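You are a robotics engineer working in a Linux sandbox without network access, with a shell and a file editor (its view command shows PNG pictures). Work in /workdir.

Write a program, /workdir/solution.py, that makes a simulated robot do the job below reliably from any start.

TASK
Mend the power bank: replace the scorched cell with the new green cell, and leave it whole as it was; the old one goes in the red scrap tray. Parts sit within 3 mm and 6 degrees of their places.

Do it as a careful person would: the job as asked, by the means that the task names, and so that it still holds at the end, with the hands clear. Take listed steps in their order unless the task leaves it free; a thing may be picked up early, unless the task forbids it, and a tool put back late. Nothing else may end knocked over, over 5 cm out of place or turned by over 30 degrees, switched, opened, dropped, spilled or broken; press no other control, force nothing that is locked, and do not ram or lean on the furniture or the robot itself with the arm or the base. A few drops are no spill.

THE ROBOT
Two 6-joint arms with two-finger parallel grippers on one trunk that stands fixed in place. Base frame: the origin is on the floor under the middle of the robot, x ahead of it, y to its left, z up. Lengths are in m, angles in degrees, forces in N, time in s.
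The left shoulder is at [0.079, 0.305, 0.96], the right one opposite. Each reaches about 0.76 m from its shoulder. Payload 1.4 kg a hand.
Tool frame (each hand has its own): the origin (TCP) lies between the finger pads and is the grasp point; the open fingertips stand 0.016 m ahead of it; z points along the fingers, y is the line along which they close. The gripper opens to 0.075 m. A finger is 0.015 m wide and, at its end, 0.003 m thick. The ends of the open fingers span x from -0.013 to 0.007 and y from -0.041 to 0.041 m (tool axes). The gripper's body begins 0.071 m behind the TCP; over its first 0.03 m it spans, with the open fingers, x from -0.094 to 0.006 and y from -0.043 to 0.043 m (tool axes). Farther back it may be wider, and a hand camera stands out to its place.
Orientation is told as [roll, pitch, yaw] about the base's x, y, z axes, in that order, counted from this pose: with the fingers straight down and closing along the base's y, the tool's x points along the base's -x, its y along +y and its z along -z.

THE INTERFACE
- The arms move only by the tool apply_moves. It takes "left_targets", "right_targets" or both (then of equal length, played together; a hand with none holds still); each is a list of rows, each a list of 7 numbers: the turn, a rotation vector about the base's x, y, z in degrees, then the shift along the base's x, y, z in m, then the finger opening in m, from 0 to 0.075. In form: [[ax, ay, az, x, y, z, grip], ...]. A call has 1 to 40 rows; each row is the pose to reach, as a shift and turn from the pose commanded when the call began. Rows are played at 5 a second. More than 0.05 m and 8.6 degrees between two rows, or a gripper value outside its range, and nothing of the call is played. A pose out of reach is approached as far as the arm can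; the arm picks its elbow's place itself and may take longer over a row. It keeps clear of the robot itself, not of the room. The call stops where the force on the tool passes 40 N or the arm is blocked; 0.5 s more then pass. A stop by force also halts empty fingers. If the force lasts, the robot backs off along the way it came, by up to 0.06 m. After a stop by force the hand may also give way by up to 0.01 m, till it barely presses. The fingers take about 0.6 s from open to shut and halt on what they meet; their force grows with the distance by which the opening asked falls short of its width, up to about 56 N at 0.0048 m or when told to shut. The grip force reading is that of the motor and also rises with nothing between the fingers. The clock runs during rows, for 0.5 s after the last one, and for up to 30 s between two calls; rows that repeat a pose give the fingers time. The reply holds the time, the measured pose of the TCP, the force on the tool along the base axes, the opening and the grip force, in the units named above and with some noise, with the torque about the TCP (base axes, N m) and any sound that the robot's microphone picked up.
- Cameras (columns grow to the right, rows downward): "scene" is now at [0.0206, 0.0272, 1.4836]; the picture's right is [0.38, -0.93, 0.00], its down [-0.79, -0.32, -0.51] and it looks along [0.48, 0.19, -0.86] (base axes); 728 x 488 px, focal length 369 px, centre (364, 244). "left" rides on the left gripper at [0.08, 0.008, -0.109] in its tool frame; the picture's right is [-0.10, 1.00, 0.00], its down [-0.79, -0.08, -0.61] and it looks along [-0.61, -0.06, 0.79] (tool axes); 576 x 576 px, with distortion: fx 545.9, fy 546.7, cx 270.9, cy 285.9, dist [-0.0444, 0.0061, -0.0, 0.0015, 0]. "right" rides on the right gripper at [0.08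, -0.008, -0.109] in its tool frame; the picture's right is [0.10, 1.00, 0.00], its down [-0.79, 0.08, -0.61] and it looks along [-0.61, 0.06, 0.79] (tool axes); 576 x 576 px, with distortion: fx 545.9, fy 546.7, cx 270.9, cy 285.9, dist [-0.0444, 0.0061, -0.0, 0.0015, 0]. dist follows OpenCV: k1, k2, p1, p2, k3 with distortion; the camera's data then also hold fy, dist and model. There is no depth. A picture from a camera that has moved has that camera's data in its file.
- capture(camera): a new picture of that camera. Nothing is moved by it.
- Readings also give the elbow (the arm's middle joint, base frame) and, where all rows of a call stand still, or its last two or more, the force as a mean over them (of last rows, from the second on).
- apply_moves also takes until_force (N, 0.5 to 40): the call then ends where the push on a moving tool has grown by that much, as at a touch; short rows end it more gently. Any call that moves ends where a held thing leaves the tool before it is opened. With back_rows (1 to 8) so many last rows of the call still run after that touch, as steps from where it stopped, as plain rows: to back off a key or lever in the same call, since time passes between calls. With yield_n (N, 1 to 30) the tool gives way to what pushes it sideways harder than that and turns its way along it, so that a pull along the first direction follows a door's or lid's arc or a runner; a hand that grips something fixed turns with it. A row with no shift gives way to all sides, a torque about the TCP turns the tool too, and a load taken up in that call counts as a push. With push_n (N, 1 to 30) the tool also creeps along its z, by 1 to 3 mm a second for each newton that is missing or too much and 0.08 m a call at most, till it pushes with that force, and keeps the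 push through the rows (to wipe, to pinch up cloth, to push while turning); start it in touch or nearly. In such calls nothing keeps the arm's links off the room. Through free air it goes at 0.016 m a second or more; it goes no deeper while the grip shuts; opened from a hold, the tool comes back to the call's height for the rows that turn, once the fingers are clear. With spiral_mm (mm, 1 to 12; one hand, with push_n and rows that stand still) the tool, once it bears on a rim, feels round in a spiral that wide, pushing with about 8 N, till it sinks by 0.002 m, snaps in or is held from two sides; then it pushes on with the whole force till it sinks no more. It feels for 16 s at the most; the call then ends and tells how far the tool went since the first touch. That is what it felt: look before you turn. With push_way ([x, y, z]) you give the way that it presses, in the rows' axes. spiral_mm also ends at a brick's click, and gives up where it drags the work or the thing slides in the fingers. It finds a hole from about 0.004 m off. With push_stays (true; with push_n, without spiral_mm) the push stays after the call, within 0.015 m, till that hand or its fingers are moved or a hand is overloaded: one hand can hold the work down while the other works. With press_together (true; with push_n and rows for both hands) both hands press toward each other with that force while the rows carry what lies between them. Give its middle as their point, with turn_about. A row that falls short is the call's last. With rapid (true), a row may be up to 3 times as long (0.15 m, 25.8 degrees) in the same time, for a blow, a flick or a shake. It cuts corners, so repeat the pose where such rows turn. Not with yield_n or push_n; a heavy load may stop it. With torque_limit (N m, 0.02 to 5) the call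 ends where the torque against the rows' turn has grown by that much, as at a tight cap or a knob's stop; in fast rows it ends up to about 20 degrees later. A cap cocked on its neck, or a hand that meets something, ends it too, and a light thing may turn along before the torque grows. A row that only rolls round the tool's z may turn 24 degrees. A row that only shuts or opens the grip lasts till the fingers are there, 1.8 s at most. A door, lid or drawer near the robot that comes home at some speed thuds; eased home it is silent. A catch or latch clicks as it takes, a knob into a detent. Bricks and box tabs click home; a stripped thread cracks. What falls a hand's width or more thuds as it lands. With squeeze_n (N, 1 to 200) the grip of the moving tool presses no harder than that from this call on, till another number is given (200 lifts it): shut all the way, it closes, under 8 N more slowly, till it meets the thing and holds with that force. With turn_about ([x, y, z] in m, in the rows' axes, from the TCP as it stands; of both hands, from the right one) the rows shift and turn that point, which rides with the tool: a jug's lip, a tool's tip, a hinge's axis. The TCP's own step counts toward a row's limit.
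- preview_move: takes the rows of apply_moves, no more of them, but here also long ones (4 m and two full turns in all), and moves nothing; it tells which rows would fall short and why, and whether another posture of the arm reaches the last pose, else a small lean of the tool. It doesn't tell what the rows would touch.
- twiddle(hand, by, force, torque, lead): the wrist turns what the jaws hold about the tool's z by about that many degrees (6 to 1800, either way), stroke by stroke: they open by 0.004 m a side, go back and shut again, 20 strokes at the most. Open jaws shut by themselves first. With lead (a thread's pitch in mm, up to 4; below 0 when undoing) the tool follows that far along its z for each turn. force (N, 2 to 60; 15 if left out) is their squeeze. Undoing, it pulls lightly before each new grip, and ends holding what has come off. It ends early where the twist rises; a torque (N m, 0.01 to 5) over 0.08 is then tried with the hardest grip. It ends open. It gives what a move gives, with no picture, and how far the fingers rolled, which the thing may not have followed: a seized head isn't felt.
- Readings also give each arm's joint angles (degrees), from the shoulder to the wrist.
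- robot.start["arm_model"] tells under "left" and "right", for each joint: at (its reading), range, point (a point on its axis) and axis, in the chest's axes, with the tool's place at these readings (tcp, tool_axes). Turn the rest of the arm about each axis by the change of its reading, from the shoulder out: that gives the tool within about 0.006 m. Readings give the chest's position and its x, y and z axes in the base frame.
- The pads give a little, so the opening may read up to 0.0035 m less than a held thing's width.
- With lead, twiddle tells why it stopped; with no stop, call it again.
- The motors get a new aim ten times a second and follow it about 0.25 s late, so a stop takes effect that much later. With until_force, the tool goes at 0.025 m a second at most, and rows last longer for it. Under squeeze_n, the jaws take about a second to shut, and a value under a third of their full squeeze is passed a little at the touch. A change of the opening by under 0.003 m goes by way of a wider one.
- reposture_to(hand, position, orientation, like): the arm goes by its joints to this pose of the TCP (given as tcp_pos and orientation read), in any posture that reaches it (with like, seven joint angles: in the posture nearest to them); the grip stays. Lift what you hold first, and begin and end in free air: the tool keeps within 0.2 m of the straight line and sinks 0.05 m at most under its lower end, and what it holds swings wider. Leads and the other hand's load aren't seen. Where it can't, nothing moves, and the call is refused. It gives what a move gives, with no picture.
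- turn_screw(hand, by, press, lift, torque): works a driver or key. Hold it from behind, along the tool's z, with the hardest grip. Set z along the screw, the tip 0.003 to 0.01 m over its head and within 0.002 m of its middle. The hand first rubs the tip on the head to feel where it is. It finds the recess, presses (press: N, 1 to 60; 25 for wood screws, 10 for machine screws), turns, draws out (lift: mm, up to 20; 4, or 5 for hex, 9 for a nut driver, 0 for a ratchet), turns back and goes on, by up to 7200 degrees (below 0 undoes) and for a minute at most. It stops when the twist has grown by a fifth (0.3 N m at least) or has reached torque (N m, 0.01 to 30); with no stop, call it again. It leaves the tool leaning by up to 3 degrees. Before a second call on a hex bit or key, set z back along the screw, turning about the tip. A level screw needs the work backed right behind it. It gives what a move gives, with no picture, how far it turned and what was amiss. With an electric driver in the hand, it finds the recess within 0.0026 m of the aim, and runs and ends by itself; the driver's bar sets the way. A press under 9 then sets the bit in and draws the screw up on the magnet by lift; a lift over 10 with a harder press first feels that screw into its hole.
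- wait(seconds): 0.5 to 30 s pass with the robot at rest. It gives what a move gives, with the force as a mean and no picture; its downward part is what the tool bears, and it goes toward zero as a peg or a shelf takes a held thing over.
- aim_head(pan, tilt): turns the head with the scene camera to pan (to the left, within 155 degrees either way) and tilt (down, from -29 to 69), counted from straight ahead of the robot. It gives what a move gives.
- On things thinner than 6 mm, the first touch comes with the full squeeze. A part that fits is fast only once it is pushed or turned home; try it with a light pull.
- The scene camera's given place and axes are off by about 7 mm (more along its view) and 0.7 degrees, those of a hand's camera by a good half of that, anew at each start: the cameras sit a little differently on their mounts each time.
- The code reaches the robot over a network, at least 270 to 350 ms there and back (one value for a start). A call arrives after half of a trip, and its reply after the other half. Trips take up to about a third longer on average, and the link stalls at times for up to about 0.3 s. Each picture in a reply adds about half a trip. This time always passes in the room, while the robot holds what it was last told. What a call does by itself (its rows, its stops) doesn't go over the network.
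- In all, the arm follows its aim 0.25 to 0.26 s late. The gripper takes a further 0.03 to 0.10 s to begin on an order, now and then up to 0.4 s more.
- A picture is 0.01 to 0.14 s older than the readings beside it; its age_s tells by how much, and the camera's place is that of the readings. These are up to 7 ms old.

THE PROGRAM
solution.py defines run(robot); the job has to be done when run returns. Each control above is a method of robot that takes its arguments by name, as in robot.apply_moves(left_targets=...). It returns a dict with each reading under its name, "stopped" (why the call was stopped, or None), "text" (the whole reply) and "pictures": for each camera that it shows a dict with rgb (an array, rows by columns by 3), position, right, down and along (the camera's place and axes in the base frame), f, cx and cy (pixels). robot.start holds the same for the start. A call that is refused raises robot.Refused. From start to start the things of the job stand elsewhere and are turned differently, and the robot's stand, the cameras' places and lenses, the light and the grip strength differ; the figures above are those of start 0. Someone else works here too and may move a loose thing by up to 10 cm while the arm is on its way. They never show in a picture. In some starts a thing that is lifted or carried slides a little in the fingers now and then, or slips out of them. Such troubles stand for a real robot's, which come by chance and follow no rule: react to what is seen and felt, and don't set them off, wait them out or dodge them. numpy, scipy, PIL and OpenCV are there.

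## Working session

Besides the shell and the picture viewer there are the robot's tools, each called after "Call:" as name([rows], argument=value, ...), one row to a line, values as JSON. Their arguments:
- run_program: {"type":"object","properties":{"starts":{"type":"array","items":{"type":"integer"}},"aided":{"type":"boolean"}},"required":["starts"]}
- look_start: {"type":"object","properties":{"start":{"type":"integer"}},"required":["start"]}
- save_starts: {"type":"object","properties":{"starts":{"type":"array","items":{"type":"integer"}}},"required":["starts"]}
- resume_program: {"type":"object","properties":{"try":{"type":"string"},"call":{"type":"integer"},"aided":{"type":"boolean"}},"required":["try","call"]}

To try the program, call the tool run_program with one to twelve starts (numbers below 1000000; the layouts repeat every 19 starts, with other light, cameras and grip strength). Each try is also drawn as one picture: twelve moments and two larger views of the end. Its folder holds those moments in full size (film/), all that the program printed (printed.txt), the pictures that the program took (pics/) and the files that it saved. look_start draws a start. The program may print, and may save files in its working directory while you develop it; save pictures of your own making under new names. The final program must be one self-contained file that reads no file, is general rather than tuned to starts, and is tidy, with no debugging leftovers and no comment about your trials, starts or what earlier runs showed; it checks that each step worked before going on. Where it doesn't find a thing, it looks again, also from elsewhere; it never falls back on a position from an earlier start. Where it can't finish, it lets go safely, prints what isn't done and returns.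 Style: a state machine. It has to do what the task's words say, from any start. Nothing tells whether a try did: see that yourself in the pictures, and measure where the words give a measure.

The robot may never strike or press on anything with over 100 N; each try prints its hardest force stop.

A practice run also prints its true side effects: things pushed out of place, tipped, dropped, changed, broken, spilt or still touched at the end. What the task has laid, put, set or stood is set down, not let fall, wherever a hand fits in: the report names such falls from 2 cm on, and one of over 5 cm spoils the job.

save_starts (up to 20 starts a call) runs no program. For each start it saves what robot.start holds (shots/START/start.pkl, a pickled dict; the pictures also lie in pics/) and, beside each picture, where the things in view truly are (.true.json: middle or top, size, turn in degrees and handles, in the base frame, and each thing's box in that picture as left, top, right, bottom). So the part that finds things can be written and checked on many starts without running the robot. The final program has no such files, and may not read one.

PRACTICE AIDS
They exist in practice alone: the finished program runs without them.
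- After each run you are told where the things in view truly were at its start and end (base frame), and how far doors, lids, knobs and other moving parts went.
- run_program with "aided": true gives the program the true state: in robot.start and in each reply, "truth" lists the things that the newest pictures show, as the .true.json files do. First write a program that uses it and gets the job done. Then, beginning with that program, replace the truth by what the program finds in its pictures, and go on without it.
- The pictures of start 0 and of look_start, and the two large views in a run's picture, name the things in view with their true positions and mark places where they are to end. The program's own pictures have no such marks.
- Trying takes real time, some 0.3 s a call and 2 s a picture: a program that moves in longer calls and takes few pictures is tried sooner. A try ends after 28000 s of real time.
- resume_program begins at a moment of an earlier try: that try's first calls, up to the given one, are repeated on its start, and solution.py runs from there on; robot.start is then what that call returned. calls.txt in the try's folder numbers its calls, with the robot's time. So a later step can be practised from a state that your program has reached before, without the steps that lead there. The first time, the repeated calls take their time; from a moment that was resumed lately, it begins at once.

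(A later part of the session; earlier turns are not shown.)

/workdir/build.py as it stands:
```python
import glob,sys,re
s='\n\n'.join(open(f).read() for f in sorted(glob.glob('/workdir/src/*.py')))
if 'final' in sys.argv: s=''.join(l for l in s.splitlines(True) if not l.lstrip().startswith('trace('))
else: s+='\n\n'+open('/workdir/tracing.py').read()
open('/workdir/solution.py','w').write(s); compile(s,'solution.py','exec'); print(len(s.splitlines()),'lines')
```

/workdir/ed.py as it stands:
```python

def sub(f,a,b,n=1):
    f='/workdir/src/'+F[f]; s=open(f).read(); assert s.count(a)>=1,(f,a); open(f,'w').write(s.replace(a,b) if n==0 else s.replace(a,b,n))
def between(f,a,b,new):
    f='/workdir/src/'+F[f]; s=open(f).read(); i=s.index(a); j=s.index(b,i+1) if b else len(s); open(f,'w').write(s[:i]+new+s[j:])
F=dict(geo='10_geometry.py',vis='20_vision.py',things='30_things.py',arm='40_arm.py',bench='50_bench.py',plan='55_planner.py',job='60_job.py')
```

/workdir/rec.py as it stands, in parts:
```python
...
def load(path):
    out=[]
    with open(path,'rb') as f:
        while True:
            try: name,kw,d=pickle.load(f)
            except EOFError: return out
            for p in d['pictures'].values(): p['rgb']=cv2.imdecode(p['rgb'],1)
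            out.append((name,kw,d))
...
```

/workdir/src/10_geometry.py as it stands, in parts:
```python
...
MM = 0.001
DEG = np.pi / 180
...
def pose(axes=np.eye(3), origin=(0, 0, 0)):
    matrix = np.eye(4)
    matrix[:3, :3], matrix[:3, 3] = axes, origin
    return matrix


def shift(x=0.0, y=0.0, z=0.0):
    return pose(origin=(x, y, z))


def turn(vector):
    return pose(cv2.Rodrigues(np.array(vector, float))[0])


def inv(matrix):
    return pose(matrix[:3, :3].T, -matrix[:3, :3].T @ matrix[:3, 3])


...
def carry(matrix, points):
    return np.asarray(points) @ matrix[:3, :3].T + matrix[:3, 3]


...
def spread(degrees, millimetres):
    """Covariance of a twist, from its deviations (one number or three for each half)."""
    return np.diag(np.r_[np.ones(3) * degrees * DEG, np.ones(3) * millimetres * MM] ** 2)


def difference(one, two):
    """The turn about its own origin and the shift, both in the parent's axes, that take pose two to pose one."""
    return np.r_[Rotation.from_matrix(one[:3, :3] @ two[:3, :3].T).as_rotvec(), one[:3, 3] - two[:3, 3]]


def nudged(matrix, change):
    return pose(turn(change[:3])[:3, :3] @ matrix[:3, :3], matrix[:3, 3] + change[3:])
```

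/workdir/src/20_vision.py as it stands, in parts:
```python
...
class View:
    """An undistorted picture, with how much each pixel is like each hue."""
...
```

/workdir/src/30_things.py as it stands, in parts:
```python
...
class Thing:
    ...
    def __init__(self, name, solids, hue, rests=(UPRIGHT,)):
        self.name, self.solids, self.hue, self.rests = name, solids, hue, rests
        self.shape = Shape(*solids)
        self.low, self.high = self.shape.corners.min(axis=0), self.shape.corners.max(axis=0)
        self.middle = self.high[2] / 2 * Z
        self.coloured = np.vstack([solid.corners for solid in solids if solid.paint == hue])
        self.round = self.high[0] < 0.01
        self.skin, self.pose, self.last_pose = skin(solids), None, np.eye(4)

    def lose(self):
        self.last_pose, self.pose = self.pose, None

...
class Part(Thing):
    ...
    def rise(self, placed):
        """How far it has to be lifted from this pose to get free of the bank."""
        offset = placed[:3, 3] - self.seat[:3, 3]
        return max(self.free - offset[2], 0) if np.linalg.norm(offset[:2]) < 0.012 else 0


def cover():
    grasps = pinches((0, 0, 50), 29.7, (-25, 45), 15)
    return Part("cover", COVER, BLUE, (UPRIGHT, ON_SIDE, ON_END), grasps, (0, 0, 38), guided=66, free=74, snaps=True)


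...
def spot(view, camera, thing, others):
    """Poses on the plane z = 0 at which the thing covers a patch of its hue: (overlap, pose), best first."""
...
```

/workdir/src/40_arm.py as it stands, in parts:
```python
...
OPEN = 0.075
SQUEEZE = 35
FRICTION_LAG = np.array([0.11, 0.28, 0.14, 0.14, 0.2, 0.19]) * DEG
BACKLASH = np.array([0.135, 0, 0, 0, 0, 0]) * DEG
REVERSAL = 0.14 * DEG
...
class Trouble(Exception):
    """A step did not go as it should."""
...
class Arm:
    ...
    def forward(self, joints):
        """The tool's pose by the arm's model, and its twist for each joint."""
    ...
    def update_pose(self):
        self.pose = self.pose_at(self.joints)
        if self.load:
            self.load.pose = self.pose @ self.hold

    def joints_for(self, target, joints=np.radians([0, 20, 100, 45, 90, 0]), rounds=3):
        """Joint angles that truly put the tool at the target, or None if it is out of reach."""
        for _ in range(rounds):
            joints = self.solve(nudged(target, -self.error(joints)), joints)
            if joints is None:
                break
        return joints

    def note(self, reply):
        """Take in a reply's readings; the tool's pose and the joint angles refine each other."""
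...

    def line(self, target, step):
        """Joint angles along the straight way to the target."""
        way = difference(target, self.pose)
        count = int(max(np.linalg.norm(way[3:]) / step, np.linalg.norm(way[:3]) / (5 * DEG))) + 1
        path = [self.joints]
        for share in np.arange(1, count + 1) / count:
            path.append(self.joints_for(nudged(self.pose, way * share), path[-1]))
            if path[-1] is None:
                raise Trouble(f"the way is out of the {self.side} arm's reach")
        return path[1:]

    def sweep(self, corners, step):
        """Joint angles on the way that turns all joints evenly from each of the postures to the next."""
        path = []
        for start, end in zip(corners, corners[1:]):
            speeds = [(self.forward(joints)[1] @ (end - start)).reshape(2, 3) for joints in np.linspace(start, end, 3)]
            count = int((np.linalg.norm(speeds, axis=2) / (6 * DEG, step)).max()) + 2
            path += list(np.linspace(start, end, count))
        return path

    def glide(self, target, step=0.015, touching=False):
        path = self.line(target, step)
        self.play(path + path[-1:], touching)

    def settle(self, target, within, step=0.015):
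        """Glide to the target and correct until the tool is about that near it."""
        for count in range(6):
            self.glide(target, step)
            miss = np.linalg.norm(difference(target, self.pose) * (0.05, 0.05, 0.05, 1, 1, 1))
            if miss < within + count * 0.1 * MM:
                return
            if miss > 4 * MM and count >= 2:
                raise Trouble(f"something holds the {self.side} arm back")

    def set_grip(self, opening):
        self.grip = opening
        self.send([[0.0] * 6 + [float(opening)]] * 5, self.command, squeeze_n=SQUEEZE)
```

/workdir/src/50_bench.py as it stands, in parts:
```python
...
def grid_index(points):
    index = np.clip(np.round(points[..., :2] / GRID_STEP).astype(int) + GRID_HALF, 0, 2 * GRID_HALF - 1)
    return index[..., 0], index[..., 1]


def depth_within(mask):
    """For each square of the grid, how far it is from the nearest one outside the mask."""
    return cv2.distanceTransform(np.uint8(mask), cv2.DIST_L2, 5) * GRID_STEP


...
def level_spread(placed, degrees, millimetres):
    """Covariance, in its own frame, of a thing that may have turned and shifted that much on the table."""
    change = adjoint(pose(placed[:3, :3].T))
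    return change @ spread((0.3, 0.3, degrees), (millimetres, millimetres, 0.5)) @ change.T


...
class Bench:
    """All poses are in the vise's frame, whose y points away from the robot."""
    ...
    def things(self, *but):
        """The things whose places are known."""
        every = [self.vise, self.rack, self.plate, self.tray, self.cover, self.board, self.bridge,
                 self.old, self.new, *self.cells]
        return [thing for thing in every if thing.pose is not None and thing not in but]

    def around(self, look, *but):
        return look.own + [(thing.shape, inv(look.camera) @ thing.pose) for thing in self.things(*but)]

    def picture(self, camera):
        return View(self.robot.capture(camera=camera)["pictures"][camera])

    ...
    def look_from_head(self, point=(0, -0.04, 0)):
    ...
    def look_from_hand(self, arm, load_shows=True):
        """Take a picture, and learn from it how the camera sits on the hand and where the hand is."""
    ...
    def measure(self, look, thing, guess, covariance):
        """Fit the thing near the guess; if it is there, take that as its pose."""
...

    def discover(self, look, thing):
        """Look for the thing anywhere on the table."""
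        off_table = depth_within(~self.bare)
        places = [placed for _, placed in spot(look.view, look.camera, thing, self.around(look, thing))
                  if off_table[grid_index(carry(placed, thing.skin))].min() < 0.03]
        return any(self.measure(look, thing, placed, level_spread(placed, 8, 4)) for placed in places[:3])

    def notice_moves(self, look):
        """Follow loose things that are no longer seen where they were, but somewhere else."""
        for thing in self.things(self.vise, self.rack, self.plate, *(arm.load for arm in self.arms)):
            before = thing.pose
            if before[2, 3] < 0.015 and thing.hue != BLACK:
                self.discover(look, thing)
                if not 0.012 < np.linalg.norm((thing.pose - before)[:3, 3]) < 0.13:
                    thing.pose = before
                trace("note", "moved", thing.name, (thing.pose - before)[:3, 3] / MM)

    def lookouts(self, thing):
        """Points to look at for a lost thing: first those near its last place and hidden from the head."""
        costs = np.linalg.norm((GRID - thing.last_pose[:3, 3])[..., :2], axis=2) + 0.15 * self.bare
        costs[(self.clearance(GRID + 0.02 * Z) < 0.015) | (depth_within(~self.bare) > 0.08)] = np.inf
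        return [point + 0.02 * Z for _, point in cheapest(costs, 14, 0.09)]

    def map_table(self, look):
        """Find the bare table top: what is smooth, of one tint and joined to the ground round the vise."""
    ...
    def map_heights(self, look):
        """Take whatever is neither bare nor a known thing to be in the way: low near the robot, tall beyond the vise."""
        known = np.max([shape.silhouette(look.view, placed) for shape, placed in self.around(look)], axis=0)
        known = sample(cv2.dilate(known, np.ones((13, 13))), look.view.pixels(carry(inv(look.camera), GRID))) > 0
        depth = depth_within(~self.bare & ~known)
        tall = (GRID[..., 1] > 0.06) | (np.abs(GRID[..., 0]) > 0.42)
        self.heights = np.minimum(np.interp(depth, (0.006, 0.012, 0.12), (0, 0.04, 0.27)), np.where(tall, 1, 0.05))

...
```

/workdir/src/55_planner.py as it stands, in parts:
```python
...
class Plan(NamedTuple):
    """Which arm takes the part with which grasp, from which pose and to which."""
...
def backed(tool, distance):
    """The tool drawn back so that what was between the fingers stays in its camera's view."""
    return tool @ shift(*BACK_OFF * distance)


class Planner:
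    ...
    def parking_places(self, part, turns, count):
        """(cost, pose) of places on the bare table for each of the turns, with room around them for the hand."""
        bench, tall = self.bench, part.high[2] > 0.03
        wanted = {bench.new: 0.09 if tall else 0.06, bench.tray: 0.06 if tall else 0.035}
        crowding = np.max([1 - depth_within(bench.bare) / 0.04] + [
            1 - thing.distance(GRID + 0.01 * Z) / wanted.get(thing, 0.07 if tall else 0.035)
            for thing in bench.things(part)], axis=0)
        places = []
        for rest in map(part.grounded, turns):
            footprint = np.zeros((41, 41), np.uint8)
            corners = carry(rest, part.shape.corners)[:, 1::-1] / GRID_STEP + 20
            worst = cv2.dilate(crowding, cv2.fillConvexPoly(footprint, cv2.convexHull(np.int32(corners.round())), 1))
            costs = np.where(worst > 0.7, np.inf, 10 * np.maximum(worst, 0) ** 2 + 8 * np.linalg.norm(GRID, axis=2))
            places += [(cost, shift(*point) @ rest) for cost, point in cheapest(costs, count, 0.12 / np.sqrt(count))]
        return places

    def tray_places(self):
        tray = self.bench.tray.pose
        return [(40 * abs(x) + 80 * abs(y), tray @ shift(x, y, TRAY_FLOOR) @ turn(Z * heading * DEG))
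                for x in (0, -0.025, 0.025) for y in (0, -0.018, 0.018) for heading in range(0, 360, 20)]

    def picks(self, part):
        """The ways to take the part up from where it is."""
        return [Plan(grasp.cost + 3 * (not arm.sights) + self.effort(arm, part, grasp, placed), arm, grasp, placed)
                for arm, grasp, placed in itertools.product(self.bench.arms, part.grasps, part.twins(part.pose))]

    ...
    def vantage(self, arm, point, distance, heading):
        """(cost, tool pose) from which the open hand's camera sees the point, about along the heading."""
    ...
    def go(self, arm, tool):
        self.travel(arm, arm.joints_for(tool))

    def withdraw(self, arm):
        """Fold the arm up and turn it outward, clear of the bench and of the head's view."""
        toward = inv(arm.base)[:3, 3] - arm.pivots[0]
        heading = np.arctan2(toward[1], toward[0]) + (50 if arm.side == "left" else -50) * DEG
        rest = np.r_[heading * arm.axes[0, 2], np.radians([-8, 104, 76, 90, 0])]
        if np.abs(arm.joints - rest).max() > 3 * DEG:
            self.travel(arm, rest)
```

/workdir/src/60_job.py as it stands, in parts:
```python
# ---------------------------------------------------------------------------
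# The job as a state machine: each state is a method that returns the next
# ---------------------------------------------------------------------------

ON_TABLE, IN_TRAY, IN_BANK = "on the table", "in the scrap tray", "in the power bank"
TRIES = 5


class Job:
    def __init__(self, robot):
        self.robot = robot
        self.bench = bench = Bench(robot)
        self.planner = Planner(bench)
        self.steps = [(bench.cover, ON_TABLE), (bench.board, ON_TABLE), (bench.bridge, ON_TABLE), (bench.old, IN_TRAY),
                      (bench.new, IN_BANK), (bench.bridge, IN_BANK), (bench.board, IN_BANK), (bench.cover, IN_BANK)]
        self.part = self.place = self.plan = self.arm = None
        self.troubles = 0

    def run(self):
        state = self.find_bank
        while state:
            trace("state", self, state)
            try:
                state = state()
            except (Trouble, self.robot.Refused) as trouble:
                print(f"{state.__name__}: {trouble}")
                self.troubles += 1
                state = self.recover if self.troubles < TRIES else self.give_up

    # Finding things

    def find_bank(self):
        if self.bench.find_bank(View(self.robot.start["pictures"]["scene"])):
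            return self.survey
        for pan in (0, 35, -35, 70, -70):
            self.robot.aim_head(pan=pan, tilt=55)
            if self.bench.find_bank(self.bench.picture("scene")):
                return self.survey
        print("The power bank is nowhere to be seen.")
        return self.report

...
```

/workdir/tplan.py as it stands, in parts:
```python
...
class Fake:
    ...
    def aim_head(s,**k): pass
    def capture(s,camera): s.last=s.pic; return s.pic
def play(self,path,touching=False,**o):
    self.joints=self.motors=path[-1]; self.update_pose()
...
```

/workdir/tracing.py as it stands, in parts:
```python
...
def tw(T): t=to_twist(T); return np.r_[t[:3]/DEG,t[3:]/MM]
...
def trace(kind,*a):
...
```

```bash
cd /workdir && python - <<'EOF'
from ed import *
between('arm','    def play(','    def line(','''    def play(self, path, touching=False):
        """Go through joint angles, leading each joint by what friction will hold it back."""
        for first in range(0, len(path), 40):
            commands, drag, last = [], self.drag, self.joints
            for joints in path[first:first + 40]:
                drag, last = np.clip(drag + (joints - last) / REVERSAL, -1, 1), joints
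                commands.append(joints + (BACKLASH + FRICTION_LAG) * drag)
            self.send(commands)
            if not touching:
                self.command = (self.command + self.motors + FRICTION_LAG * self.drag) / 2

    def send(self, commands, **options):
        origin, *tools = (inv(self.base) @ self.forward(joints)[0] for joints in (self.command, *commands))
        rows = [[*(difference(tool, origin) / (DEG, DEG, DEG, 1, 1, 1)).tolist(), float(self.grip)] for tool in tools]
        reply = self.robot.apply_moves(**{self.side + "_targets": rows}, **options)
        self.note(reply)
        self.command = self.motors if reply["stopped"] else commands[-1]
        trace("move", self, reply, len(rows))
        if reply["stopped"]:
            raise Trouble(f"the {self.side} arm was {reply['stopped']}")

''')
between('arm','    def set_grip',None,'''    def set_grip(self, opening):
        """Work the fingers with the joints slack, so that the jolt doesn't move them on."""
        self.grip = opening
        self.send([self.motors] * 5, squeeze_n=SQUEEZE)
''')
open('/workdir/src/60_job.py','w').write('''# ---------------------------------------------------------------------------
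# The job as a state machine: each state is a method that returns the next
# ---------------------------------------------------------------------------

ON_TABLE, IN_TRAY, IN_BANK = "on the table", "in the scrap tray", "in the power bank"
TROUBLES_PER_STEP = 7
PROBES = np.array([(0, 0), (0, 0), (1.2, 0), (-1.2, 0), (0, 1.2), (0, -1.2), (2.4, 0), (-2.4, 0)]) * MM


class Job:
    def __init__(self, robot):
        self.robot = robot
        self.bench = bench = Bench(robot)
        self.planner = Planner(bench)
        self.steps = [(bench.cover, ON_TABLE), (bench.board, ON_TABLE), (bench.bridge, ON_TABLE), (bench.old, IN_TRAY),
                      (bench.new, IN_BANK), (bench.bridge, IN_BANK), (bench.board, IN_BANK), (bench.cover, IN_BANK)]
        self.part = self.place = self.plan = self.arm = None
        self.troubles = self.probes = 0

    def run(self):
        state = self.find_bank
        while state:
            trace("state", self, state)
            try:
                state = state()
            except (Trouble, self.robot.Refused) as trouble:
                print(f"{state.__name__}: {trouble}")
                trace("note", "TROUBLE", trouble)
                self.troubles += 1
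                state = self.recover if self.troubles < TROUBLES_PER_STEP else self.give_up

    # Finding things

    def find_bank(self):
        if self.bench.find_bank(View(self.robot.start["pictures"]["scene"])):
            return self.survey
        for pan in (0, 35, -35, 70, -70):
            self.robot.aim_head(pan=pan, tilt=55)
            if self.bench.find_bank(self.bench.picture("scene")):
                return self.survey
        print("The power bank is nowhere to be seen.")
        return self.report

    def overview(self):
        for arm in self.bench.arms:
            self.planner.withdraw(arm)
        return self.bench.look_from_head()

    def survey(self):
        bench = self.bench
        self.arm = min(bench.arms, key=lambda arm: np.linalg.norm(carry(arm.base, arm.pivots[0])))
        look = self.overview()
        bench.map_table(look)
        for thing in (bench.tray, bench.new):
            bench.discover(look, thing)
        bench.map_heights(look)
        return self.next_step

    def missing(self):
        bench = self.bench
        return [thing for thing in (bench.tray, bench.new, self.part) if thing.pose is None]

    def next_step(self):
        if not self.steps:
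            return self.finish
        self.part, self.place = self.steps[0]
        if not self.arm.sights:
            return self.calibrate
        if self.part.seated and self.part.pose is None:
            return self.find_scorched
        return self.search if self.missing() else self.choose

    def peer(self, point, distance, headings):
        """Look at a point with the open hand's camera; None if the arm can't get there."""
        _, tool = min((self.planner.vantage(self.arm, point, distance, heading) for heading in headings),
                      key=lambda vantage: vantage[0])
        if tool is None:
            return None
        self.arm.grip = OPEN
        self.planner.go(self.arm, tool)
        return self.bench.look_from_hand(self.arm)

    def along_bank(self, swing):
        """The heading along the bank away from the arm's shoulder, turned that far toward the back."""
        return [swing if carry(self.arm.base, self.arm.pivots[0])[0] < 0 else 180 - swing]

    def calibrate(self):
        for swing, distance in ((0, 0.11), (30, 0.08), (-30, 0.08)):
            self.peer((0, 0, 0.1), distance, self.along_bank(swing))
        if not self.arm.sights:
            raise Trouble(f"the {self.arm.side} hand's camera does not see the vise")
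        return self.next_step

    def find_scorched(self):
        for swing in (35, 0, 60, -30):
            look = self.peer((0, 0, 0.085), 0.075, self.along_bank(swing))
            if look and self.bench.find_scorched(look):
                return self.next_step
        raise Trouble("no one cell looks scorched")

    def search(self):
        """Look for a lost thing with the head, then from place to place with the hand's camera."""
        bench, thing, overview = self.bench, self.missing()[0], self.overview()
        points = bench.lookouts(thing)
        if bench.discover(overview, thing):
            points.insert(0, carry(thing.pose, thing.middle))
            thing.lose()
        for point in points:
            look = self.peer(point, 0.1, self.along_bank(30))
            if look and bench.discover(look, thing):
                if bench.cover.seated:
                    bench.map_heights(overview)
                return self.next_step
        raise Trouble(f"the {thing.name} is nowhere to be seen")

    # Taking a part

    def places(self):
        part = self.part
        if self.place == IN_BANK:
            return [(0, part.seat @ turn(Z * spin)) for spin in ((0, np.pi) if part.round else (0,))]
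        if self.place == IN_TRAY:
            return self.planner.tray_places()
        return self.planner.parking_places(part, [turn(Z * heading * DEG) for heading in range(-90, 91, 30)], 30)

    def choose(self):
        plan = self.planner.plan(self.part, self.planner.picks(self.part), self.places())
        if plan is None:
            if not self.part.seated:
                self.part.lose()
            raise Trouble(f"neither hand can put the {self.part.name} {self.place}")
        if plan.arm is not self.arm:
            self.planner.withdraw(self.arm)
        self.plan, self.arm, self.part.pose = plan, plan.arm, plan.source
        return self.approach if self.arm.sights else self.calibrate

    def grasp_pose(self):
        return self.part.pose @ inv(self.plan.grasp.hold)

    def approach(self):
        """Come down to the part in stages, making sure at each that it is still where it was."""
        arm, part, bench = self.arm, self.part, self.bench
        arm.grip = self.plan.grasp.opening
        self.planner.go(arm, backed(self.grasp_pose(), 0.06))
        for distance in (0.015, 0):
            look = bench.look_from_hand(arm)
            if part.seated:
                if part is bench.bridge:
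                    bench.measure(look, part, part.seat, spread(0.5, 0.5))
            elif not bench.measure(look, part, part.pose, level_spread(part.pose, 3, 5)):
                part.lose()
                arm.glide(backed(arm.pose, 0.05))
                bench.discover(bench.look_from_hand(arm), part)
                raise Trouble(f"the {part.name} is not where it was")
            arm.settle(backed(self.grasp_pose(), distance), 0.8 * MM + distance / 10, step=0.008)
        return self.grasp

    def grasp(self):
        arm, part, grasp = self.arm, self.part, self.plan.grasp
        arm.set_grip(0)
        too_high = (arm.pose - self.grasp_pose())[2, 3]
        trace("note", "too high", too_high / MM)
        if abs(arm.gap - grasp.width) > 3.5 * MM or abs(too_high) > 0.25 * min(part.high[2], 0.009 + part.guided // 0.02):
            raise Trouble(f"the fingers did not close well on the {part.name}")
        arm.load, arm.hold = part, inv(arm.pose) @ part.pose
        arm.hold[1, 3] = grasp.hold[1, 3]
        arm.first_hold = arm.hold
        return self.lift

    def holding(self):
        return self.arm.load and self.arm.gap > 0.6 * self.plan.grasp.width

    def check_load(self):
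        if not self.holding():
            raise Trouble(f"the {self.part.name} slipped out of the fingers")

    def lift(self):
        arm, part = self.arm, self.part
        part.seated = False
        arm.glide(shift(z=part.rise(part.pose) + 0.018) @ arm.pose, step=3 * MM, touching=True)
        self.check_load()
        self.bench.look_from_hand(arm)
        return self.replan

    def replan(self):
        """Choose the goal anew, by how the part really sits in the hand and where things are now."""
        self.bench.notice_moves(self.bench.look_from_head())
        pick = Plan(0, self.arm, self.plan.grasp._replace(hold=self.arm.hold), self.part.pose)
        self.plan = self.planner.plan(self.part, [pick], self.places()) or self.plan
        return self.line_up if self.place == IN_BANK else self.carry_over

    # Putting it down

    def over(self, height, aside=(0, 0)):
        """The tool's pose that holds the part that high over its goal."""
        return shift(*aside, height) @ self.plan.goal @ inv(self.arm.hold)

    def height(self):
        return (self.part.pose - self.plan.goal)[2, 3]

    def carry_over(self):
        arm, bench = self.arm, self.bench
        self.planner.go(arm, self.over(0.04 if self.place == IN_TRAY else 0.02))
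        self.check_load()
        look = bench.look_from_hand(arm)
        if self.place == IN_TRAY:
            tray, before = bench.tray, bench.tray.pose
            if not bench.measure(look, tray, before, level_spread(before, 3, 5)):
                bench.discover(look, tray)
                raise Trouble("the scrap tray is not where it was")
            self.plan = self.plan._replace(goal=shift(*(tray.pose - before)[:3, 3]) @ self.plan.goal)
        return self.set_down

    def set_down(self):
        """Lower the part until it stays behind the command."""
        self.arm.settle(self.over(6 * MM), 1.5 * MM, step=6 * MM)
        for height in np.arange(0, -15, -2.5) * MM:
            self.arm.glide(self.over(height), step=2 * MM, touching=True)
            self.check_load()
            trace("note", "down", height / MM, self.height() / MM)
            if self.height() > height + 2.5 * MM:
                return self.release
        raise Trouble(f"the {self.part.name} met nothing to rest on")

    def line_up(self):
        """See the part and the bank together from beside the bank, then bring the part above its seat."""
        arm, part = self.arm, self.part
        self.planner.go(arm, self.over(part.free + 0.012, (0, -0.03)))
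        self.check_load()
        self.bench.look_from_hand(arm)
        arm.settle(self.over(part.free + 6 * MM), 1.2 * MM, step=8 * MM)
        self.bench.look_from_hand(arm)
        self.probes, arm.heard = 0, ""
        return self.aim

    def aim(self):
        """Bring the part just above its guides."""
        arm, part = self.arm, self.part
        if self.probes == len(PROBES):
            raise Trouble(f"the {part.name} does not go in")
        for step in (4 * MM, 2 * MM):
            arm.settle(self.over(part.guided + 3 * MM, PROBES[self.probes]), 0.6 * MM + step / 10, step)
            self.check_load()
            if step > 3 * MM:
                self.bench.look_from_hand(arm)
        trace("note", "lined", tw(inv(self.plan.goal) @ part.pose))
        return self.insert

    def insert(self):
        """Lower the part down its guides; if it stands on them instead, aim a little differently."""
        arm, part, aside = self.arm, self.part, PROBES[self.probes]
        for height in np.linspace(part.guided - 4 * MM, 0, int(part.guided / 0.007) + 2):
            arm.glide(self.over(height, aside), step=1.5 * MM, touching=True)
            self.check_load()
            trace("note", "insert", height / MM, tw(inv(self.plan.goal) @ part.pose))
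            if self.height() > max(height + 4 * MM, part.guided - 4.5 * MM) and "snap" not in arm.heard:
                self.probes += 1
                if part.round:
                    arm.correct_depth(part.guided - 0.5 * MM - self.height())
                return self.aim
            if self.height() > height + 4 * MM:
                self.rock(height)
        return self.press

    def rock(self, height):
        """Free a part that binds on its guides, by circling ever wider."""
        for radius in np.array([1.5, 3, 4.5]) * MM:
            circle = [radius * np.array([np.cos(a), np.sin(a)]) for a in np.arange(13) * 30 * DEG]
            self.arm.follow([self.over(height - 1 * MM, aside) for aside in circle + [(0, 0)]], touching=True)
            trace("note", "rock", radius / MM, tw(inv(self.plan.goal) @ self.part.pose))
            if self.height() < height + 4 * MM:
                return
        raise Trouble(f"the {self.part.name} is stuck on its guides")

    def press(self):
        """Push the part home: until it snaps if it has a catch, else until it rests."""
        arm, part = self.arm, self.part
        for depth in np.arange(3, 25 if part.snaps else 4, 3) * MM:
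            if "snap" in arm.heard:
                break
            arm.glide(self.over(-depth), step=3 * MM, touching=True)
            trace("note", "press", depth / MM, tw(inv(self.plan.goal) @ part.pose))
        return self.release

    def let_go(self):
        arm = self.arm
        arm.glide(arm.pose, touching=True)
        arm.load = None
        arm.set_grip(self.plan.grasp.opening)
        arm.glide(backed(arm.pose, 0.05), step=8 * MM)

    def release(self):
        self.let_go()
        return self.verify

    def verify(self):
        """See that the part is where it should be, now that it is free of the fingers."""
        part = self.part
        seen = self.bench.measure(self.bench.look_from_hand(self.arm), part, part.pose, spread(2, 2))
        trace("note", "verify", seen, tw(inv(self.plan.goal) @ part.pose))
        if self.place == IN_BANK:
            if "snap" not in self.arm.heard if part.snaps else abs(self.height()) > 4 * MM:
                raise Trouble(f"the {part.name} is not seated")
            part.pose, part.seated = part.seat, True
        elif not seen and self.place == ON_TABLE:
            part.lose()
            raise Trouble(f"the {part.name} did not stay where it was put")
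        self.steps.pop(0)
        self.troubles = 0
        return self.next_step

    # Ending

    def recover(self):
        arm = self.arm
        if self.holding():
            return self.lift if self.part.rise(self.part.pose) or self.part.pose[2, 3] < 0.03 else self.replan
        if arm.load:
            arm.load.lose()
            arm.load = None
        if arm.grip == 0:
            self.let_go()
        return self.next_step

    def give_up(self):
        return self.report

    def finish(self):
        for arm in self.bench.arms:
            self.planner.withdraw(arm)
        return self.report

    def report(self):
        for part, place in self.steps:
            print(f"Not done: putting the {part.name} {place}.")
        if not self.steps:
            print("The power bank is mended.")


def run(robot):
    Job(robot).run()
''')
between('arm','    def line(','    def sweep(','''    def follow(self, tools, touching=False):
        path = [self.joints]
        for tool in tools:
            path.append(self.joints_for(tool, path[-1]))
            if path[-1] is None:
                raise Trouble(f"the way is out of the {self.side} arm's reach")
        self.play(path[1:] + path[-1:], touching)

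''')
between('arm','    def glide(','    def settle(','''    def glide(self, target, step=0.015, touching=False):
        """Go straight to the target, that far in each row."""
        way = difference(target, self.pose)
        count = int(max(np.linalg.norm(way[3:]) / step, np.linalg.norm(way[:3]) / (5 * DEG))) + 1
        self.follow([nudged(self.pose, way * share) for share in np.arange(1, count + 1) / count], touching)

''')
sub('arm','    def joints_for(','''    def correct_depth(self, rise):
        """Touch has shown the load to be that much higher: move it along the camera's line of sight."""
        sight = self.hold[:3, 3] - self.mount[:3, 3]
        self.hold = self.first_hold = shift(*sight * rise / (self.pose[2, :3] @ sight)) @ self.hold
        self.update_pose()

    def joints_for(''')
EOF
python build.py && cat tplan.py
```

```text
1514 lines
# offline planning test on recorded head pictures with an ideal robot
from dev import *
from rec import *
import dev,time
class Fake:
    class Refused(Exception): pass
    def __init__(s,L): s.start=s.last=L[0][2]; s.pic=L[-1][2]; s.n=0
    def aim_head(s,**k): pass
    def capture(s,camera): s.last=s.pic; return s.pic
def play(self,path,touching=False,**o):
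    self.joints=self.motors=path[-1]; self.update_pose()
Arm.play=play
ims=[]
for p in sorted(glob.glob('runs/00[78]_*')):
    if len(sys.argv)>1 and p[-2:] not in sys.argv[1:]: continue
    L=load(p+'/rec.pkl'); r=Fake(L)
    if L[-1][0]!='capture': r.pic=L[0][2]
    TR['robot']=r; TR['draw']=False; TR['log']=open('/tmp/tp.txt','w') if len(sys.argv)!=2 else sys.stdout
    t0=time.time(); j=Job(r); b=j.bench; j.find_bank(); j.survey(); out=[p[-2:],int(p[-2:])%19,L[-1][0][:3]]
    tr={t['name']:t for l in L for t in l[2].get('truth') or [] if 'centre' in t}
    for th,n in ((b.new,'new green cell'),(b.tray,'red scrap tray')):
        if th.pose is None or th.pose[2,2]<.5:
            out.append('MISS' if th.pose is None else 'LYING'); out.append(n); c=tr.get(n,{'centre':(.482,.334),'yaw':0}); th.pose=b.plate.pose@shift(*c['centre'][:2],.73)@turn(Z*c['yaw']*DEG)
    b.old.pose=b.old.seat=b.new.seat=b.cells.pop(2).seat
    for k,(part,place) in enumerate(j.steps):
        j.part,j.place=part,place
        pl=j.planner.plan(part,*j.places())
        if pl is None: out.append('NOPLAN '+part.name); break
        j.plan,j.arm=pl,pl.arm; a=pl.arm
        if not a.sights: a.learn(a.pose@a.mount,spread(1,1))
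        try:
            for o in b.arms:
                if o is not a: j.planner.withdraw(o)
            a.grip=a.gap=pl.opening; T=j.grasp_pose(); j.planner.go(a,backed(T,.06)); a.glide(T); r0=j.planner.room(T,pl.opening,part)
            a.gap=pl.width; a.load,a.hold=part,pl.hold; a.glide(shift(z=(part.free if part.seated else 0)+.018)@a.pose); part.seated=False
            j.planner.go(a,j.over(part.free+.012,(0,-.03)) if place==IN_BANK else j.over(.04 if place==IN_TRAY else .02)); a.glide(j.over(0)); r1=j.planner.room(a.pose,pl.opening,part)
            a.load=None; a.gap=pl.opening; a.glide(backed(a.pose,.05)); part.seated=place==IN_BANK
        except Trouble as e: out.append(f'TROUBLE {part.name} {e}'); break
        out.append(f"{a.side[0]}{np.degrees(np.arccos(-T[2,2])):.0f}:{r0/MM:.0f}/{r1/MM:.0f}")
        if k==3:
            im=np.dstack([b.bare*120+60]*3).astype('uint8'); im[...,2]+=(b.heights*600).astype('uint8')*(~b.bare)
            for t,c in ((b.vise,(0,0,0)),(b.tray,(0,0,255)),(b.cover,(255,0,0)),(b.board,(0,90,0)),(b.bridge,(0,128,255)),(b.new,(0,255,0)),(b.old,(0,0,0))): im[t.distance(GRID+.006*Z)<0]=c
            im=cv2.resize(im.transpose(1,0,2)[::-1][60:210,30:220].copy(),None,fx=1.6,fy=1.6,interpolation=0); cv2.putText(im,str(out[1]),(5,18),0,.6,(0,255,255)); ims.append(im)
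    print(*out,round(time.time()-t0),flush=True)
mont(ims,'v/m.png',5)
```

```bash
cd /workdir && python - <<'EOF'
from ed import *
sub('job','abs(too_high) > 0.25 * min(part.high[2], 0.009 + part.guided // 0.02)','abs(too_high) > (6 * MM if part.tall else 2.3 * MM)')
sub('things','self.round = self.high[0] < 0.01','self.round, self.tall = self.high[0] < 0.01, self.high[2] > 0.03')
sub('plan','bench, tall = self.bench, part.high[2] > 0.03','bench, tall = self.bench, part.tall')
between('job','        for step in (4 * MM, 2 * MM):','        trace("note", "lined"','''        arm.settle(self.over(part.guided + 4 * MM, PROBES[self.probes]), 1.2 * MM, step=4 * MM)
        self.check_load()
        self.bench.look_from_hand(arm, load_shows=not part.round)
        arm.settle(self.over(part.guided + 2.5 * MM, PROBES[self.probes]), 0.7 * MM)
''')
between('bench','    def discover(','    def lookouts(','''    def discover(self, look, thing):
        """Look for the thing anywhere on the table."""
        off_table = depth_within(~self.bare)
        places = [placed for _, placed in spot(look.view, look.camera, thing, self.around(look, thing))
                  if off_table[grid_index(carry(placed, thing.skin))].min() < 0.03]
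        for placed in places[:3]:
            if placed[:3, 0] @ thing.last_pose[:3, 0] < 0:
                placed = placed @ turn(Z * np.pi)
            if self.measure(look, thing, placed, level_spread(placed, 8, 4)):
                return True
        return False

    def notice_moves(self, look):
        """Follow loose things that are no longer seen where they were, but somewhere else."""
        for thing in self.things(self.vise, self.rack, self.plate, self.old, *(arm.load for arm in self.arms)):
            before = thing.last_pose = thing.pose
            moved_away = (before[2, 3] < 0.01 and not self.measure(look, thing, before, level_spread(before, 2, 3))
                          and self.discover(look, thing) and 0.015 < np.linalg.norm((thing.pose - before)[:3, 3]) < 0.13)
            trace("note", "MOVED " + thing.name) if moved_away else None
            if not moved_away:
                thing.pose = before

''')
EOF
python build.py
```

```text
1518 lines
```

Call:
run_program(starts=[40,43,44,48,49,56,54,55,47,42,46,50], aided=true)

```text
start 40: the program ran to its end; ended at 486 s after 251 calls; force stops 0; side effects: none; picture: runs/011_start40/film.png
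truly, at the start (base frame, m): new green cell middle [0.457, 0.403, 0.763], turned 137.0 degrees; blue cover middle [0.431, 0.247, 0.807], turned -45.0 degrees; red scrap tray top [0.233, 0.332, 0.734], turned -45.0 degrees; red scrap tray middle [0.233, 0.332, 0.742], turned -45.0 degrees; power bank leaflet middle [0.584, 0.496, 0.863], turned -53.0 degrees; silver lens adapter middle [0.064, 0.594, 0.742], turned -45.0 degrees; zoom lens middle [0.007, 0.651, 0.776], turned -45.0 degrees; white cell holder middle [0.509, 0.071, 0.739], turned -45.0 degrees
truly, at the end (base frame, m): blue cover middle [0.431, 0.247, 0.807], turned -45.0 degrees; scorched cell middle [0.234, 0.329, 0.767], turned -85.0 degrees; red scrap tray top [0.233, 0.332, 0.734], turned -45.0 degrees; red scrap tray middle [0.233, 0.332, 0.742], turned -45.0 degrees; small monitor middle [0.219, 0.693, 0.775], turned -45.0 degrees; wooden monitor holder middle [0.219, 0.693, 0.739], turned -45.0 degrees; zoom lens middle [0.007, 0.651, 0.776], turned -45.0 degrees; power bank leaflet middle [0.584, 0.496, 0.863], turned -53.0 degrees
The power bank is mended.

start 43: the program ran to its end; ended at 501 s after 254 calls; force stops 0; side effects: none; picture: runs/011_start43/film.png
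truly, at the start (base frame, m): new green cell middle [0.48, -0.171, 0.763], turned -26.0 degrees; blue cover middle [0.48, -0.03, 0.807], turned -90.0 degrees; red scrap tray top [0.4, 0.17, 0.734], turned -90.0 degrees; red scrap tray middle [0.4, 0.17, 0.742], turned -90.0 degrees; white cell holder middle [0.41, -0.21, 0.739], turned -90.0 degrees; power bank leaflet middle [0.66, -0.032, 0.863], turned -84.0 degrees
truly, at the end (base frame, m): blue cover middle [0.48, -0.03, 0.807], turned -90.0 degrees; scorched cell middle [0.403, 0.176, 0.767], turned -129.0 degrees; red scrap tray top [0.4, 0.17, 0.734], turned -90.0 degrees; white cell holder middle [0.41, -0.21, 0.739], turned -90.0 degrees; red scrap tray middle [0.4, 0.17, 0.742], turned -90.0 degrees; silver lens adapter middle [0.465, 0.475, 0.742], turned -90.0 degrees; zoom lens middle [0.465, 0.555, 0.776], turned -90.0 degrees; red column knob middle [0.55, 0.475, 0.739], turned -90.0 degrees; blue camera middle [0.55, 0.555, 0.75], turned -90.0 degrees; small monitor middle [0.645, 0.435, 0.775], turned -90.0 degrees
The power bank is mended.

start 44: the program ran to its end; ended at 503 s after 260 calls; force stops 0; side effects: none; picture: runs/011_start44/film.png
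truly, at the start (base frame, m): new green cell middle [0.43, 0.131, 0.763], turned 168.0 degrees; blue cover middle [0.431, 0.247, 0.807], turned -45.0 degrees; red scrap tray top [0.233, 0.332, 0.734], turned -45.0 degrees; red scrap tray middle [0.233, 0.332, 0.742], turned -45.0 degrees; power bank leaflet middle [0.635, 0.406, 0.863], turned -64.0 degrees; small monitor middle [0.219, 0.693, 0.775], turned -45.0 degrees; white cell holder middle [0.509, 0.071, 0.739], turned -45.0 degrees; silver lens adapter middle [0.064, 0.594, 0.742], turned -45.0 degrees; wooden monitor holder middle [0.219, 0.693, 0.739], turned -45.0 degrees; red column knob middle [0.124, 0.654, 0.739], turned -45.0 degrees
truly, at the end (base frame, m): blue cover middle [0.431, 0.247, 0.807], turned -45.0 degrees; scorched cell middle [0.264, 0.327, 0.767], turned -85.0 degrees; red scrap tray top [0.233, 0.332, 0.734], turned -45.0 degrees; red scrap tray middle [0.233, 0.332, 0.742], turned -45.0 degrees; small monitor middle [0.219, 0.693, 0.775], turned -45.0 degrees; wooden monitor holder middle [0.219, 0.693, 0.739], turned -45.0 degrees; zoom lens middle [0.007, 0.651, 0.776], turned -45.0 degrees; power bank leaflet middle [0.635, 0.406, 0.863], turned -64.0 degrees
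The power bank is mended.

start 48: the program ran to its end; ended at 504 s after 265 calls; force stops 0; side effects: none; picture: runs/011_start48/film.png
truly, at the start (base frame, m): new green cell middle [0.606, 0.275, 0.763], turned 98.0 degrees; blue cover middle [0.502, 0.247, 0.807], turned -45.0 degrees; red scrap tray top [0.457, 0.122, 0.734], turned 162.0 degrees; red scrap tray middle [0.457, 0.122, 0.742], turned 162.0 degrees; power bank leaflet middle [0.651, 0.487, 0.863], turned -41.0 degrees; white cell holder middle [0.58, 0.071, 0.739], turned -45.0 degrees
truly, at the end (base frame, m): blue cover middle [0.502, 0.247, 0.807], turned -45.0 degrees; scorched cell middle [0.46, 0.123, 0.767], turned -38.0 degrees; red scrap tray top [0.458, 0.122, 0.734], turned 162.0 degrees; small monitor middle [0.29, 0.693, 0.775], turned -45.0 degrees; wooden monitor holder middle [0.29, 0.693, 0.739], turned -45.0 degrees; focus arm middle [0.032, 0.753, 0.744], turned -45.0 degrees
approach: something holds the left arm back
The power bank is mended.

start 49: the program ran to its end; ended at 271 s after 96 calls; force stops 0; side effects: none; picture: runs/011_start49/film.png
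truly, at the start (base frame, m): new green cell middle [0.489, 0.32, 0.763], turned -81.0 degrees; blue cover middle [0.431, 0.247, 0.807], turned -45.0 degrees; red scrap tray top [0.353, 0.195, 0.734], turned -60.0 degrees; red scrap tray middle [0.353, 0.195, 0.742], turned -60.0 degrees; power bank leaflet middle [0.556, 0.483, 0.863], turned -43.0 degrees; white cell holder middle [0.509, 0.071, 0.739], turned -45.0 degrees; small monitor middle [0.219, 0.693, 0.775], turned -45.0 degrees; silver lens adapter middle [0.064, 0.594, 0.742], turned -45.0 degrees; wooden monitor holder middle [0.219, 0.693, 0.739], turned -45.0 degrees; red column knob middle [0.124, 0.654, 0.739], turned -45.0 degrees
truly, at the end (base frame, m): green cell middle [0.409, 0.27, 0.783], turned -45.0 degrees; green cell middle [0.424, 0.255, 0.783], turned -45.0 degrees; new green cell middle [0.489, 0.32, 0.763], turned -81.0 degrees; green cell middle [0.454, 0.225, 0.783], turned -45.0 degrees; orange contact bridge middle [0.431, 0.247, 0.82], turned -45.0 degrees; charging board middle [0.431, 0.247, 0.834], turned -45.0 degrees; blue cover middle [0.379, 0.391, 0.745], turned -56.0 degrees; scorched cell middle [0.439, 0.24, 0.783], turned -45.0 degrees; red scrap tray top [0.353, 0.195, 0.734], turned -60.0 degrees; power bank leaflet middle [0.556, 0.483, 0.863], turned -43.0 degrees; red scrap tray middle [0.353, 0.195, 0.742], turned -60.0 degrees; red column knob middle [0.124, 0.654, 0.739], turned -45.0 degrees; silver lens adapter middle [0.064, 0.594, 0.742], turned -45.0 degrees; zoom lens middle [0.007, 0.651, 0.776], turned -45.0 degrees; blue camera middle [0.067, 0.711, 0.75], turned -45.0 degrees; white cell holder middle [0.509, 0.071, 0.739], turned -45.0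 degrees
carry_over: the left arm was stopped in row 29 (left hand): the held thing left the tool; the commanded pose is now the measured one
choose: neither hand can put the cover on the table
approach: the cover is not where it was
choose: neither hand can put the cover on the table
approach: the cover is not where it was
choose: neither hand can put the cover on the table
approach: the cover is not where it was
Not done: putting the cover on the table.
Not done: putting the charging board on the table.
Not done: putting the contact bridge on the table.
Not done: putting the scorched cell in the scrap tray.
Not done: putting the new cell in the power bank.
Not done: putting the contact bridge in the power bank.
Not done: putting the charging board in the power bank.
Not done: putting the cover in the power bank.

start 56: the program ran to its end; ended at 678 s after 227 calls; force stops 0; side effects: none; picture: runs/011_start56/film.png
truly, at the start (base frame, m): new green cell middle [0.482, 0.334, 0.763], turned -37.0 degrees; blue cover middle [0.431, 0.318, 0.807], turned -45.0 degrees; red scrap tray top [0.233, 0.403, 0.734], turned -45.0 degrees; red scrap tray middle [0.233, 0.403, 0.742], turned -45.0 degrees; white cell holder middle [0.509, 0.141, 0.739], turned -45.0 degrees
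truly, at the end (base frame, m): blue cover middle [0.431, 0.318, 0.807], turned -45.0 degrees; white cell holder middle [0.509, 0.141, 0.739], turned -45.0 degrees; red scrap tray middle [0.233, 0.403, 0.742], turned -45.0 degrees
search: the new cell is nowhere to be seen
search: the new cell is nowhere to be seen
search: the new cell is nowhere to be seen
search: the new cell is nowhere to be seen
search: the new cell is nowhere to be seen
search: the new cell is nowhere to be seen
search: the new cell is nowhere to be seen
Not done: putting the cover on the table.
Not done: putting the charging board on the table.
Not done: putting the contact bridge on the table.
Not done: putting the scorched cell in the scrap tray.
Not done: putting the new cell in the power bank.
Not done: putting the contact bridge in the power bank.
Not done: putting the charging board in the power bank.
Not done: putting the cover in the power bank.

start 54: the program ran to its end; ended at 587 s after 289 calls; force stops 0; side effects: none; picture: runs/011_start54/film.png
truly, at the start (base frame, m): new green cell middle [0.624, 0.029, 0.763], turned 75.0 degrees; blue cover middle [0.502, 0.247, 0.807], turned -45.0 degrees; red scrap tray top [0.453, 0.131, 0.734], turned -78.0 degrees; red scrap tray middle [0.453, 0.131, 0.742], turned -78.0 degrees; white cell holder middle [0.58, 0.071, 0.739], turned -45.0 degrees
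truly, at the end (base frame, m): green cell middle [0.505, 0.405, 0.739], turned 116.0 degrees; blue cover middle [0.502, 0.247, 0.807], turned -45.0 degrees; scorched cell middle [0.454, 0.129, 0.767], turned -38.0 degrees; red scrap tray top [0.453, 0.131, 0.734], turned -78.0 degrees; small monitor middle [0.29, 0.693, 0.775], turned -45.0 degrees; wooden monitor holder middle [0.29, 0.693, 0.739], turned -45.0 degrees
insert: the new cell is stuck on its guides
aim: something holds the left arm back
line_up: something holds the left arm back
The power bank is mended.

start 55: the program ran to its end; ended at 503 s after 242 calls; force stops 0; side effects: none; picture: runs/011_start55/film.png
truly, at the start (base frame, m): new green cell middle [0.405, -0.122, 0.763], turned -22.0 degrees; blue cover middle [0.48, -0.13, 0.807], turned -90.0 degrees; red scrap tray top [0.4, 0.07, 0.734], turned -90.0 degrees; white cell holder middle [0.41, -0.31, 0.739], turned -90.0 degrees; red scrap tray middle [0.4, 0.07, 0.742], turned -90.0 degrees; power bank leaflet middle [0.668, -0.146, 0.863], turned -93.0 degrees; silver lens adapter middle [0.465, 0.375, 0.742], turned -90.0 degrees
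truly, at the end (base frame, m): new green cell middle [0.48, -0.14, 0.783], turned 38.0 degrees; blue cover middle [0.48, -0.13, 0.807], turned -90.0 degrees; scorched cell middle [0.401, 0.074, 0.767], turned -90.0 degrees; red scrap tray top [0.4, 0.07, 0.734], turned -90.0 degrees; white cell holder middle [0.41, -0.31, 0.739], turned -90.0 degrees; zoom lens middle [0.465, 0.455, 0.776], turned -90.0 degrees; silver lens adapter middle [0.465, 0.375, 0.742], turned -90.0 degrees; red column knob middle [0.55, 0.375, 0.739], turned -90.0 degrees; red scrap tray middle [0.4, 0.07, 0.742], turned -90.0 degrees; blue camera middle [0.55, 0.455, 0.75], turned -90.0 degrees; focus arm middle [0.506, 0.56, 0.744], turned -90.0 degrees; small monitor middle [0.645, 0.335, 0.775], turned -90.0 degrees
The power bank is mended.

start 47: the program ran to its end; ended at 478 s after 235 calls; force stops 0; side effects: none; picture: runs/011_start47/film.png
truly, at the start (base frame, m): new green cell middle [0.571, 0.231, 0.763], turned 94.0 degrees; blue cover middle [0.396, 0.354, 0.807], turned -45.0 degrees; red scrap tray top [0.198, 0.438, 0.734], turned -45.0 degrees; red scrap tray middle [0.198, 0.438, 0.742], turned -45.0 degrees; silver lens adapter middle [0.028, 0.7, 0.742], turned -45.0 degrees; red column knob middle [0.088, 0.76, 0.739], turned -45.0 degrees; zoom lens middle [-0.028, 0.757, 0.776], turned -45.0 degrees; wooden monitor holder middle [0.184, 0.799, 0.739], turned -45.0 degrees; blue camera middle [0.032, 0.817, 0.75], turned -45.0 degrees
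truly, at the end (base frame, m): blue cover middle [0.396, 0.354, 0.807], turned -45.0 degrees; scorched cell middle [0.227, 0.431, 0.767], turned -25.0 degrees; red scrap tray top [0.198, 0.438, 0.734], turned -45.0 degrees; red scrap tray middle [0.198, 0.438, 0.742], turned -45.0 degrees; small monitor middle [0.184, 0.799, 0.775], turned -45.0 degrees; zoom lens middle [-0.028, 0.757, 0.776], turned -45.0 degrees
The power bank is mended.

start 42: the program ran to its end; ended at 573 s after 314 calls; force stops 0; side effects: none; picture: runs/011_start42/film.png
truly, at the start (base frame, m): new green cell middle [0.511, -0.172, 0.763], turned 179.0 degrees; blue cover middle [0.48, -0.03, 0.807], turned -90.0 degrees; red scrap tray top [0.4, 0.17, 0.734], turned -90.0 degrees; red scrap tray middle [0.4, 0.17, 0.742], turned -90.0 degrees; white cell holder middle [0.41, -0.21, 0.739], turned -90.0 degrees; silver lens adapter middle [0.465, 0.475, 0.742], turned -90.0 degrees
truly, at the end (base frame, m): blue cover middle [0.48, -0.03, 0.807], turned -90.0 degrees; scorched cell middle [0.403, 0.153, 0.767], turned -90.0 degrees; red scrap tray top [0.4, 0.17, 0.734], turned -90.0 degrees; white cell holder middle [0.41, -0.21, 0.739], turned -90.0 degrees; silver lens adapter middle [0.465, 0.475, 0.742], turned -90.0 degrees; red scrap tray middle [0.4, 0.17, 0.742], turned -90.0 degrees; zoom lens middle [0.465, 0.555, 0.776], turned -90.0 degrees; red column knob middle [0.55, 0.475, 0.739], turned -90.0 degrees; small monitor middle [0.645, 0.435, 0.775], turned -90.0 degrees
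grasp: the fingers did not close well on the contact bridge
The power bank is mended.

start 46: the program ran to its end; ended at 464 s after 222 calls; force stops 0; side effects: none; picture: runs/011_start46/film.png
truly, at the start (base frame, m): new green cell middle [0.582, 0.303, 0.763], turned 3.0 degrees; blue cover middle [0.431, 0.389, 0.807], turned -45.0 degrees; red scrap tray top [0.233, 0.474, 0.734], turned -45.0 degrees; red scrap tray middle [0.233, 0.474, 0.742], turned -45.0 degrees; white cell holder middle [0.509, 0.212, 0.739], turned -45.0 degrees
truly, at the end (base frame, m): blue cover middle [0.431, 0.389, 0.807], turned -45.0 degrees; scorched cell middle [0.236, 0.472, 0.767], turned -44.0 degrees; red scrap tray top [0.233, 0.474, 0.734], turned -45.0 degrees; red scrap tray middle [0.233, 0.474, 0.742], turned -45.0 degrees; zoom lens middle [0.007, 0.792, 0.776], turned -45.0 degrees
The power bank is mended.

start 50: the program ran to its end; ended at 513 s after 263 calls; force stops 0; side effects: none; picture: runs/011_start50/film.png
truly, at the start (base frame, m): new green cell middle [0.578, 0.287, 0.763], turned 108.0 degrees; blue cover middle [0.431, 0.318, 0.807], turned -45.0 degrees; red scrap tray top [0.233, 0.403, 0.734], turned -45.0 degrees; red scrap tray middle [0.233, 0.403, 0.742], turned -45.0 degrees; power bank leaflet middle [0.626, 0.455, 0.863], turned -41.0 degrees; white cell holder middle [0.509, 0.141, 0.739], turned -45.0 degrees; silver lens adapter middle [0.064, 0.665, 0.742], turned -45.0 degrees; red column knob middle [0.124, 0.725, 0.739], turned -45.0 degrees
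truly, at the end (base frame, m): blue cover middle [0.431, 0.318, 0.807], turned -45.0 degrees; scorched cell middle [0.252, 0.384, 0.767], turned -64.0 degrees; red scrap tray top [0.233, 0.403, 0.734], turned -45.0 degrees; red scrap tray middle [0.233, 0.403, 0.742], turned -45.0 degrees; zoom lens middle [0.007, 0.721, 0.776], turned -45.0 degrees
carry_over: the left arm was stopped in row 27 (left hand): the held thing left the tool; the commanded pose is now the measured one
The power bank is mended.
```

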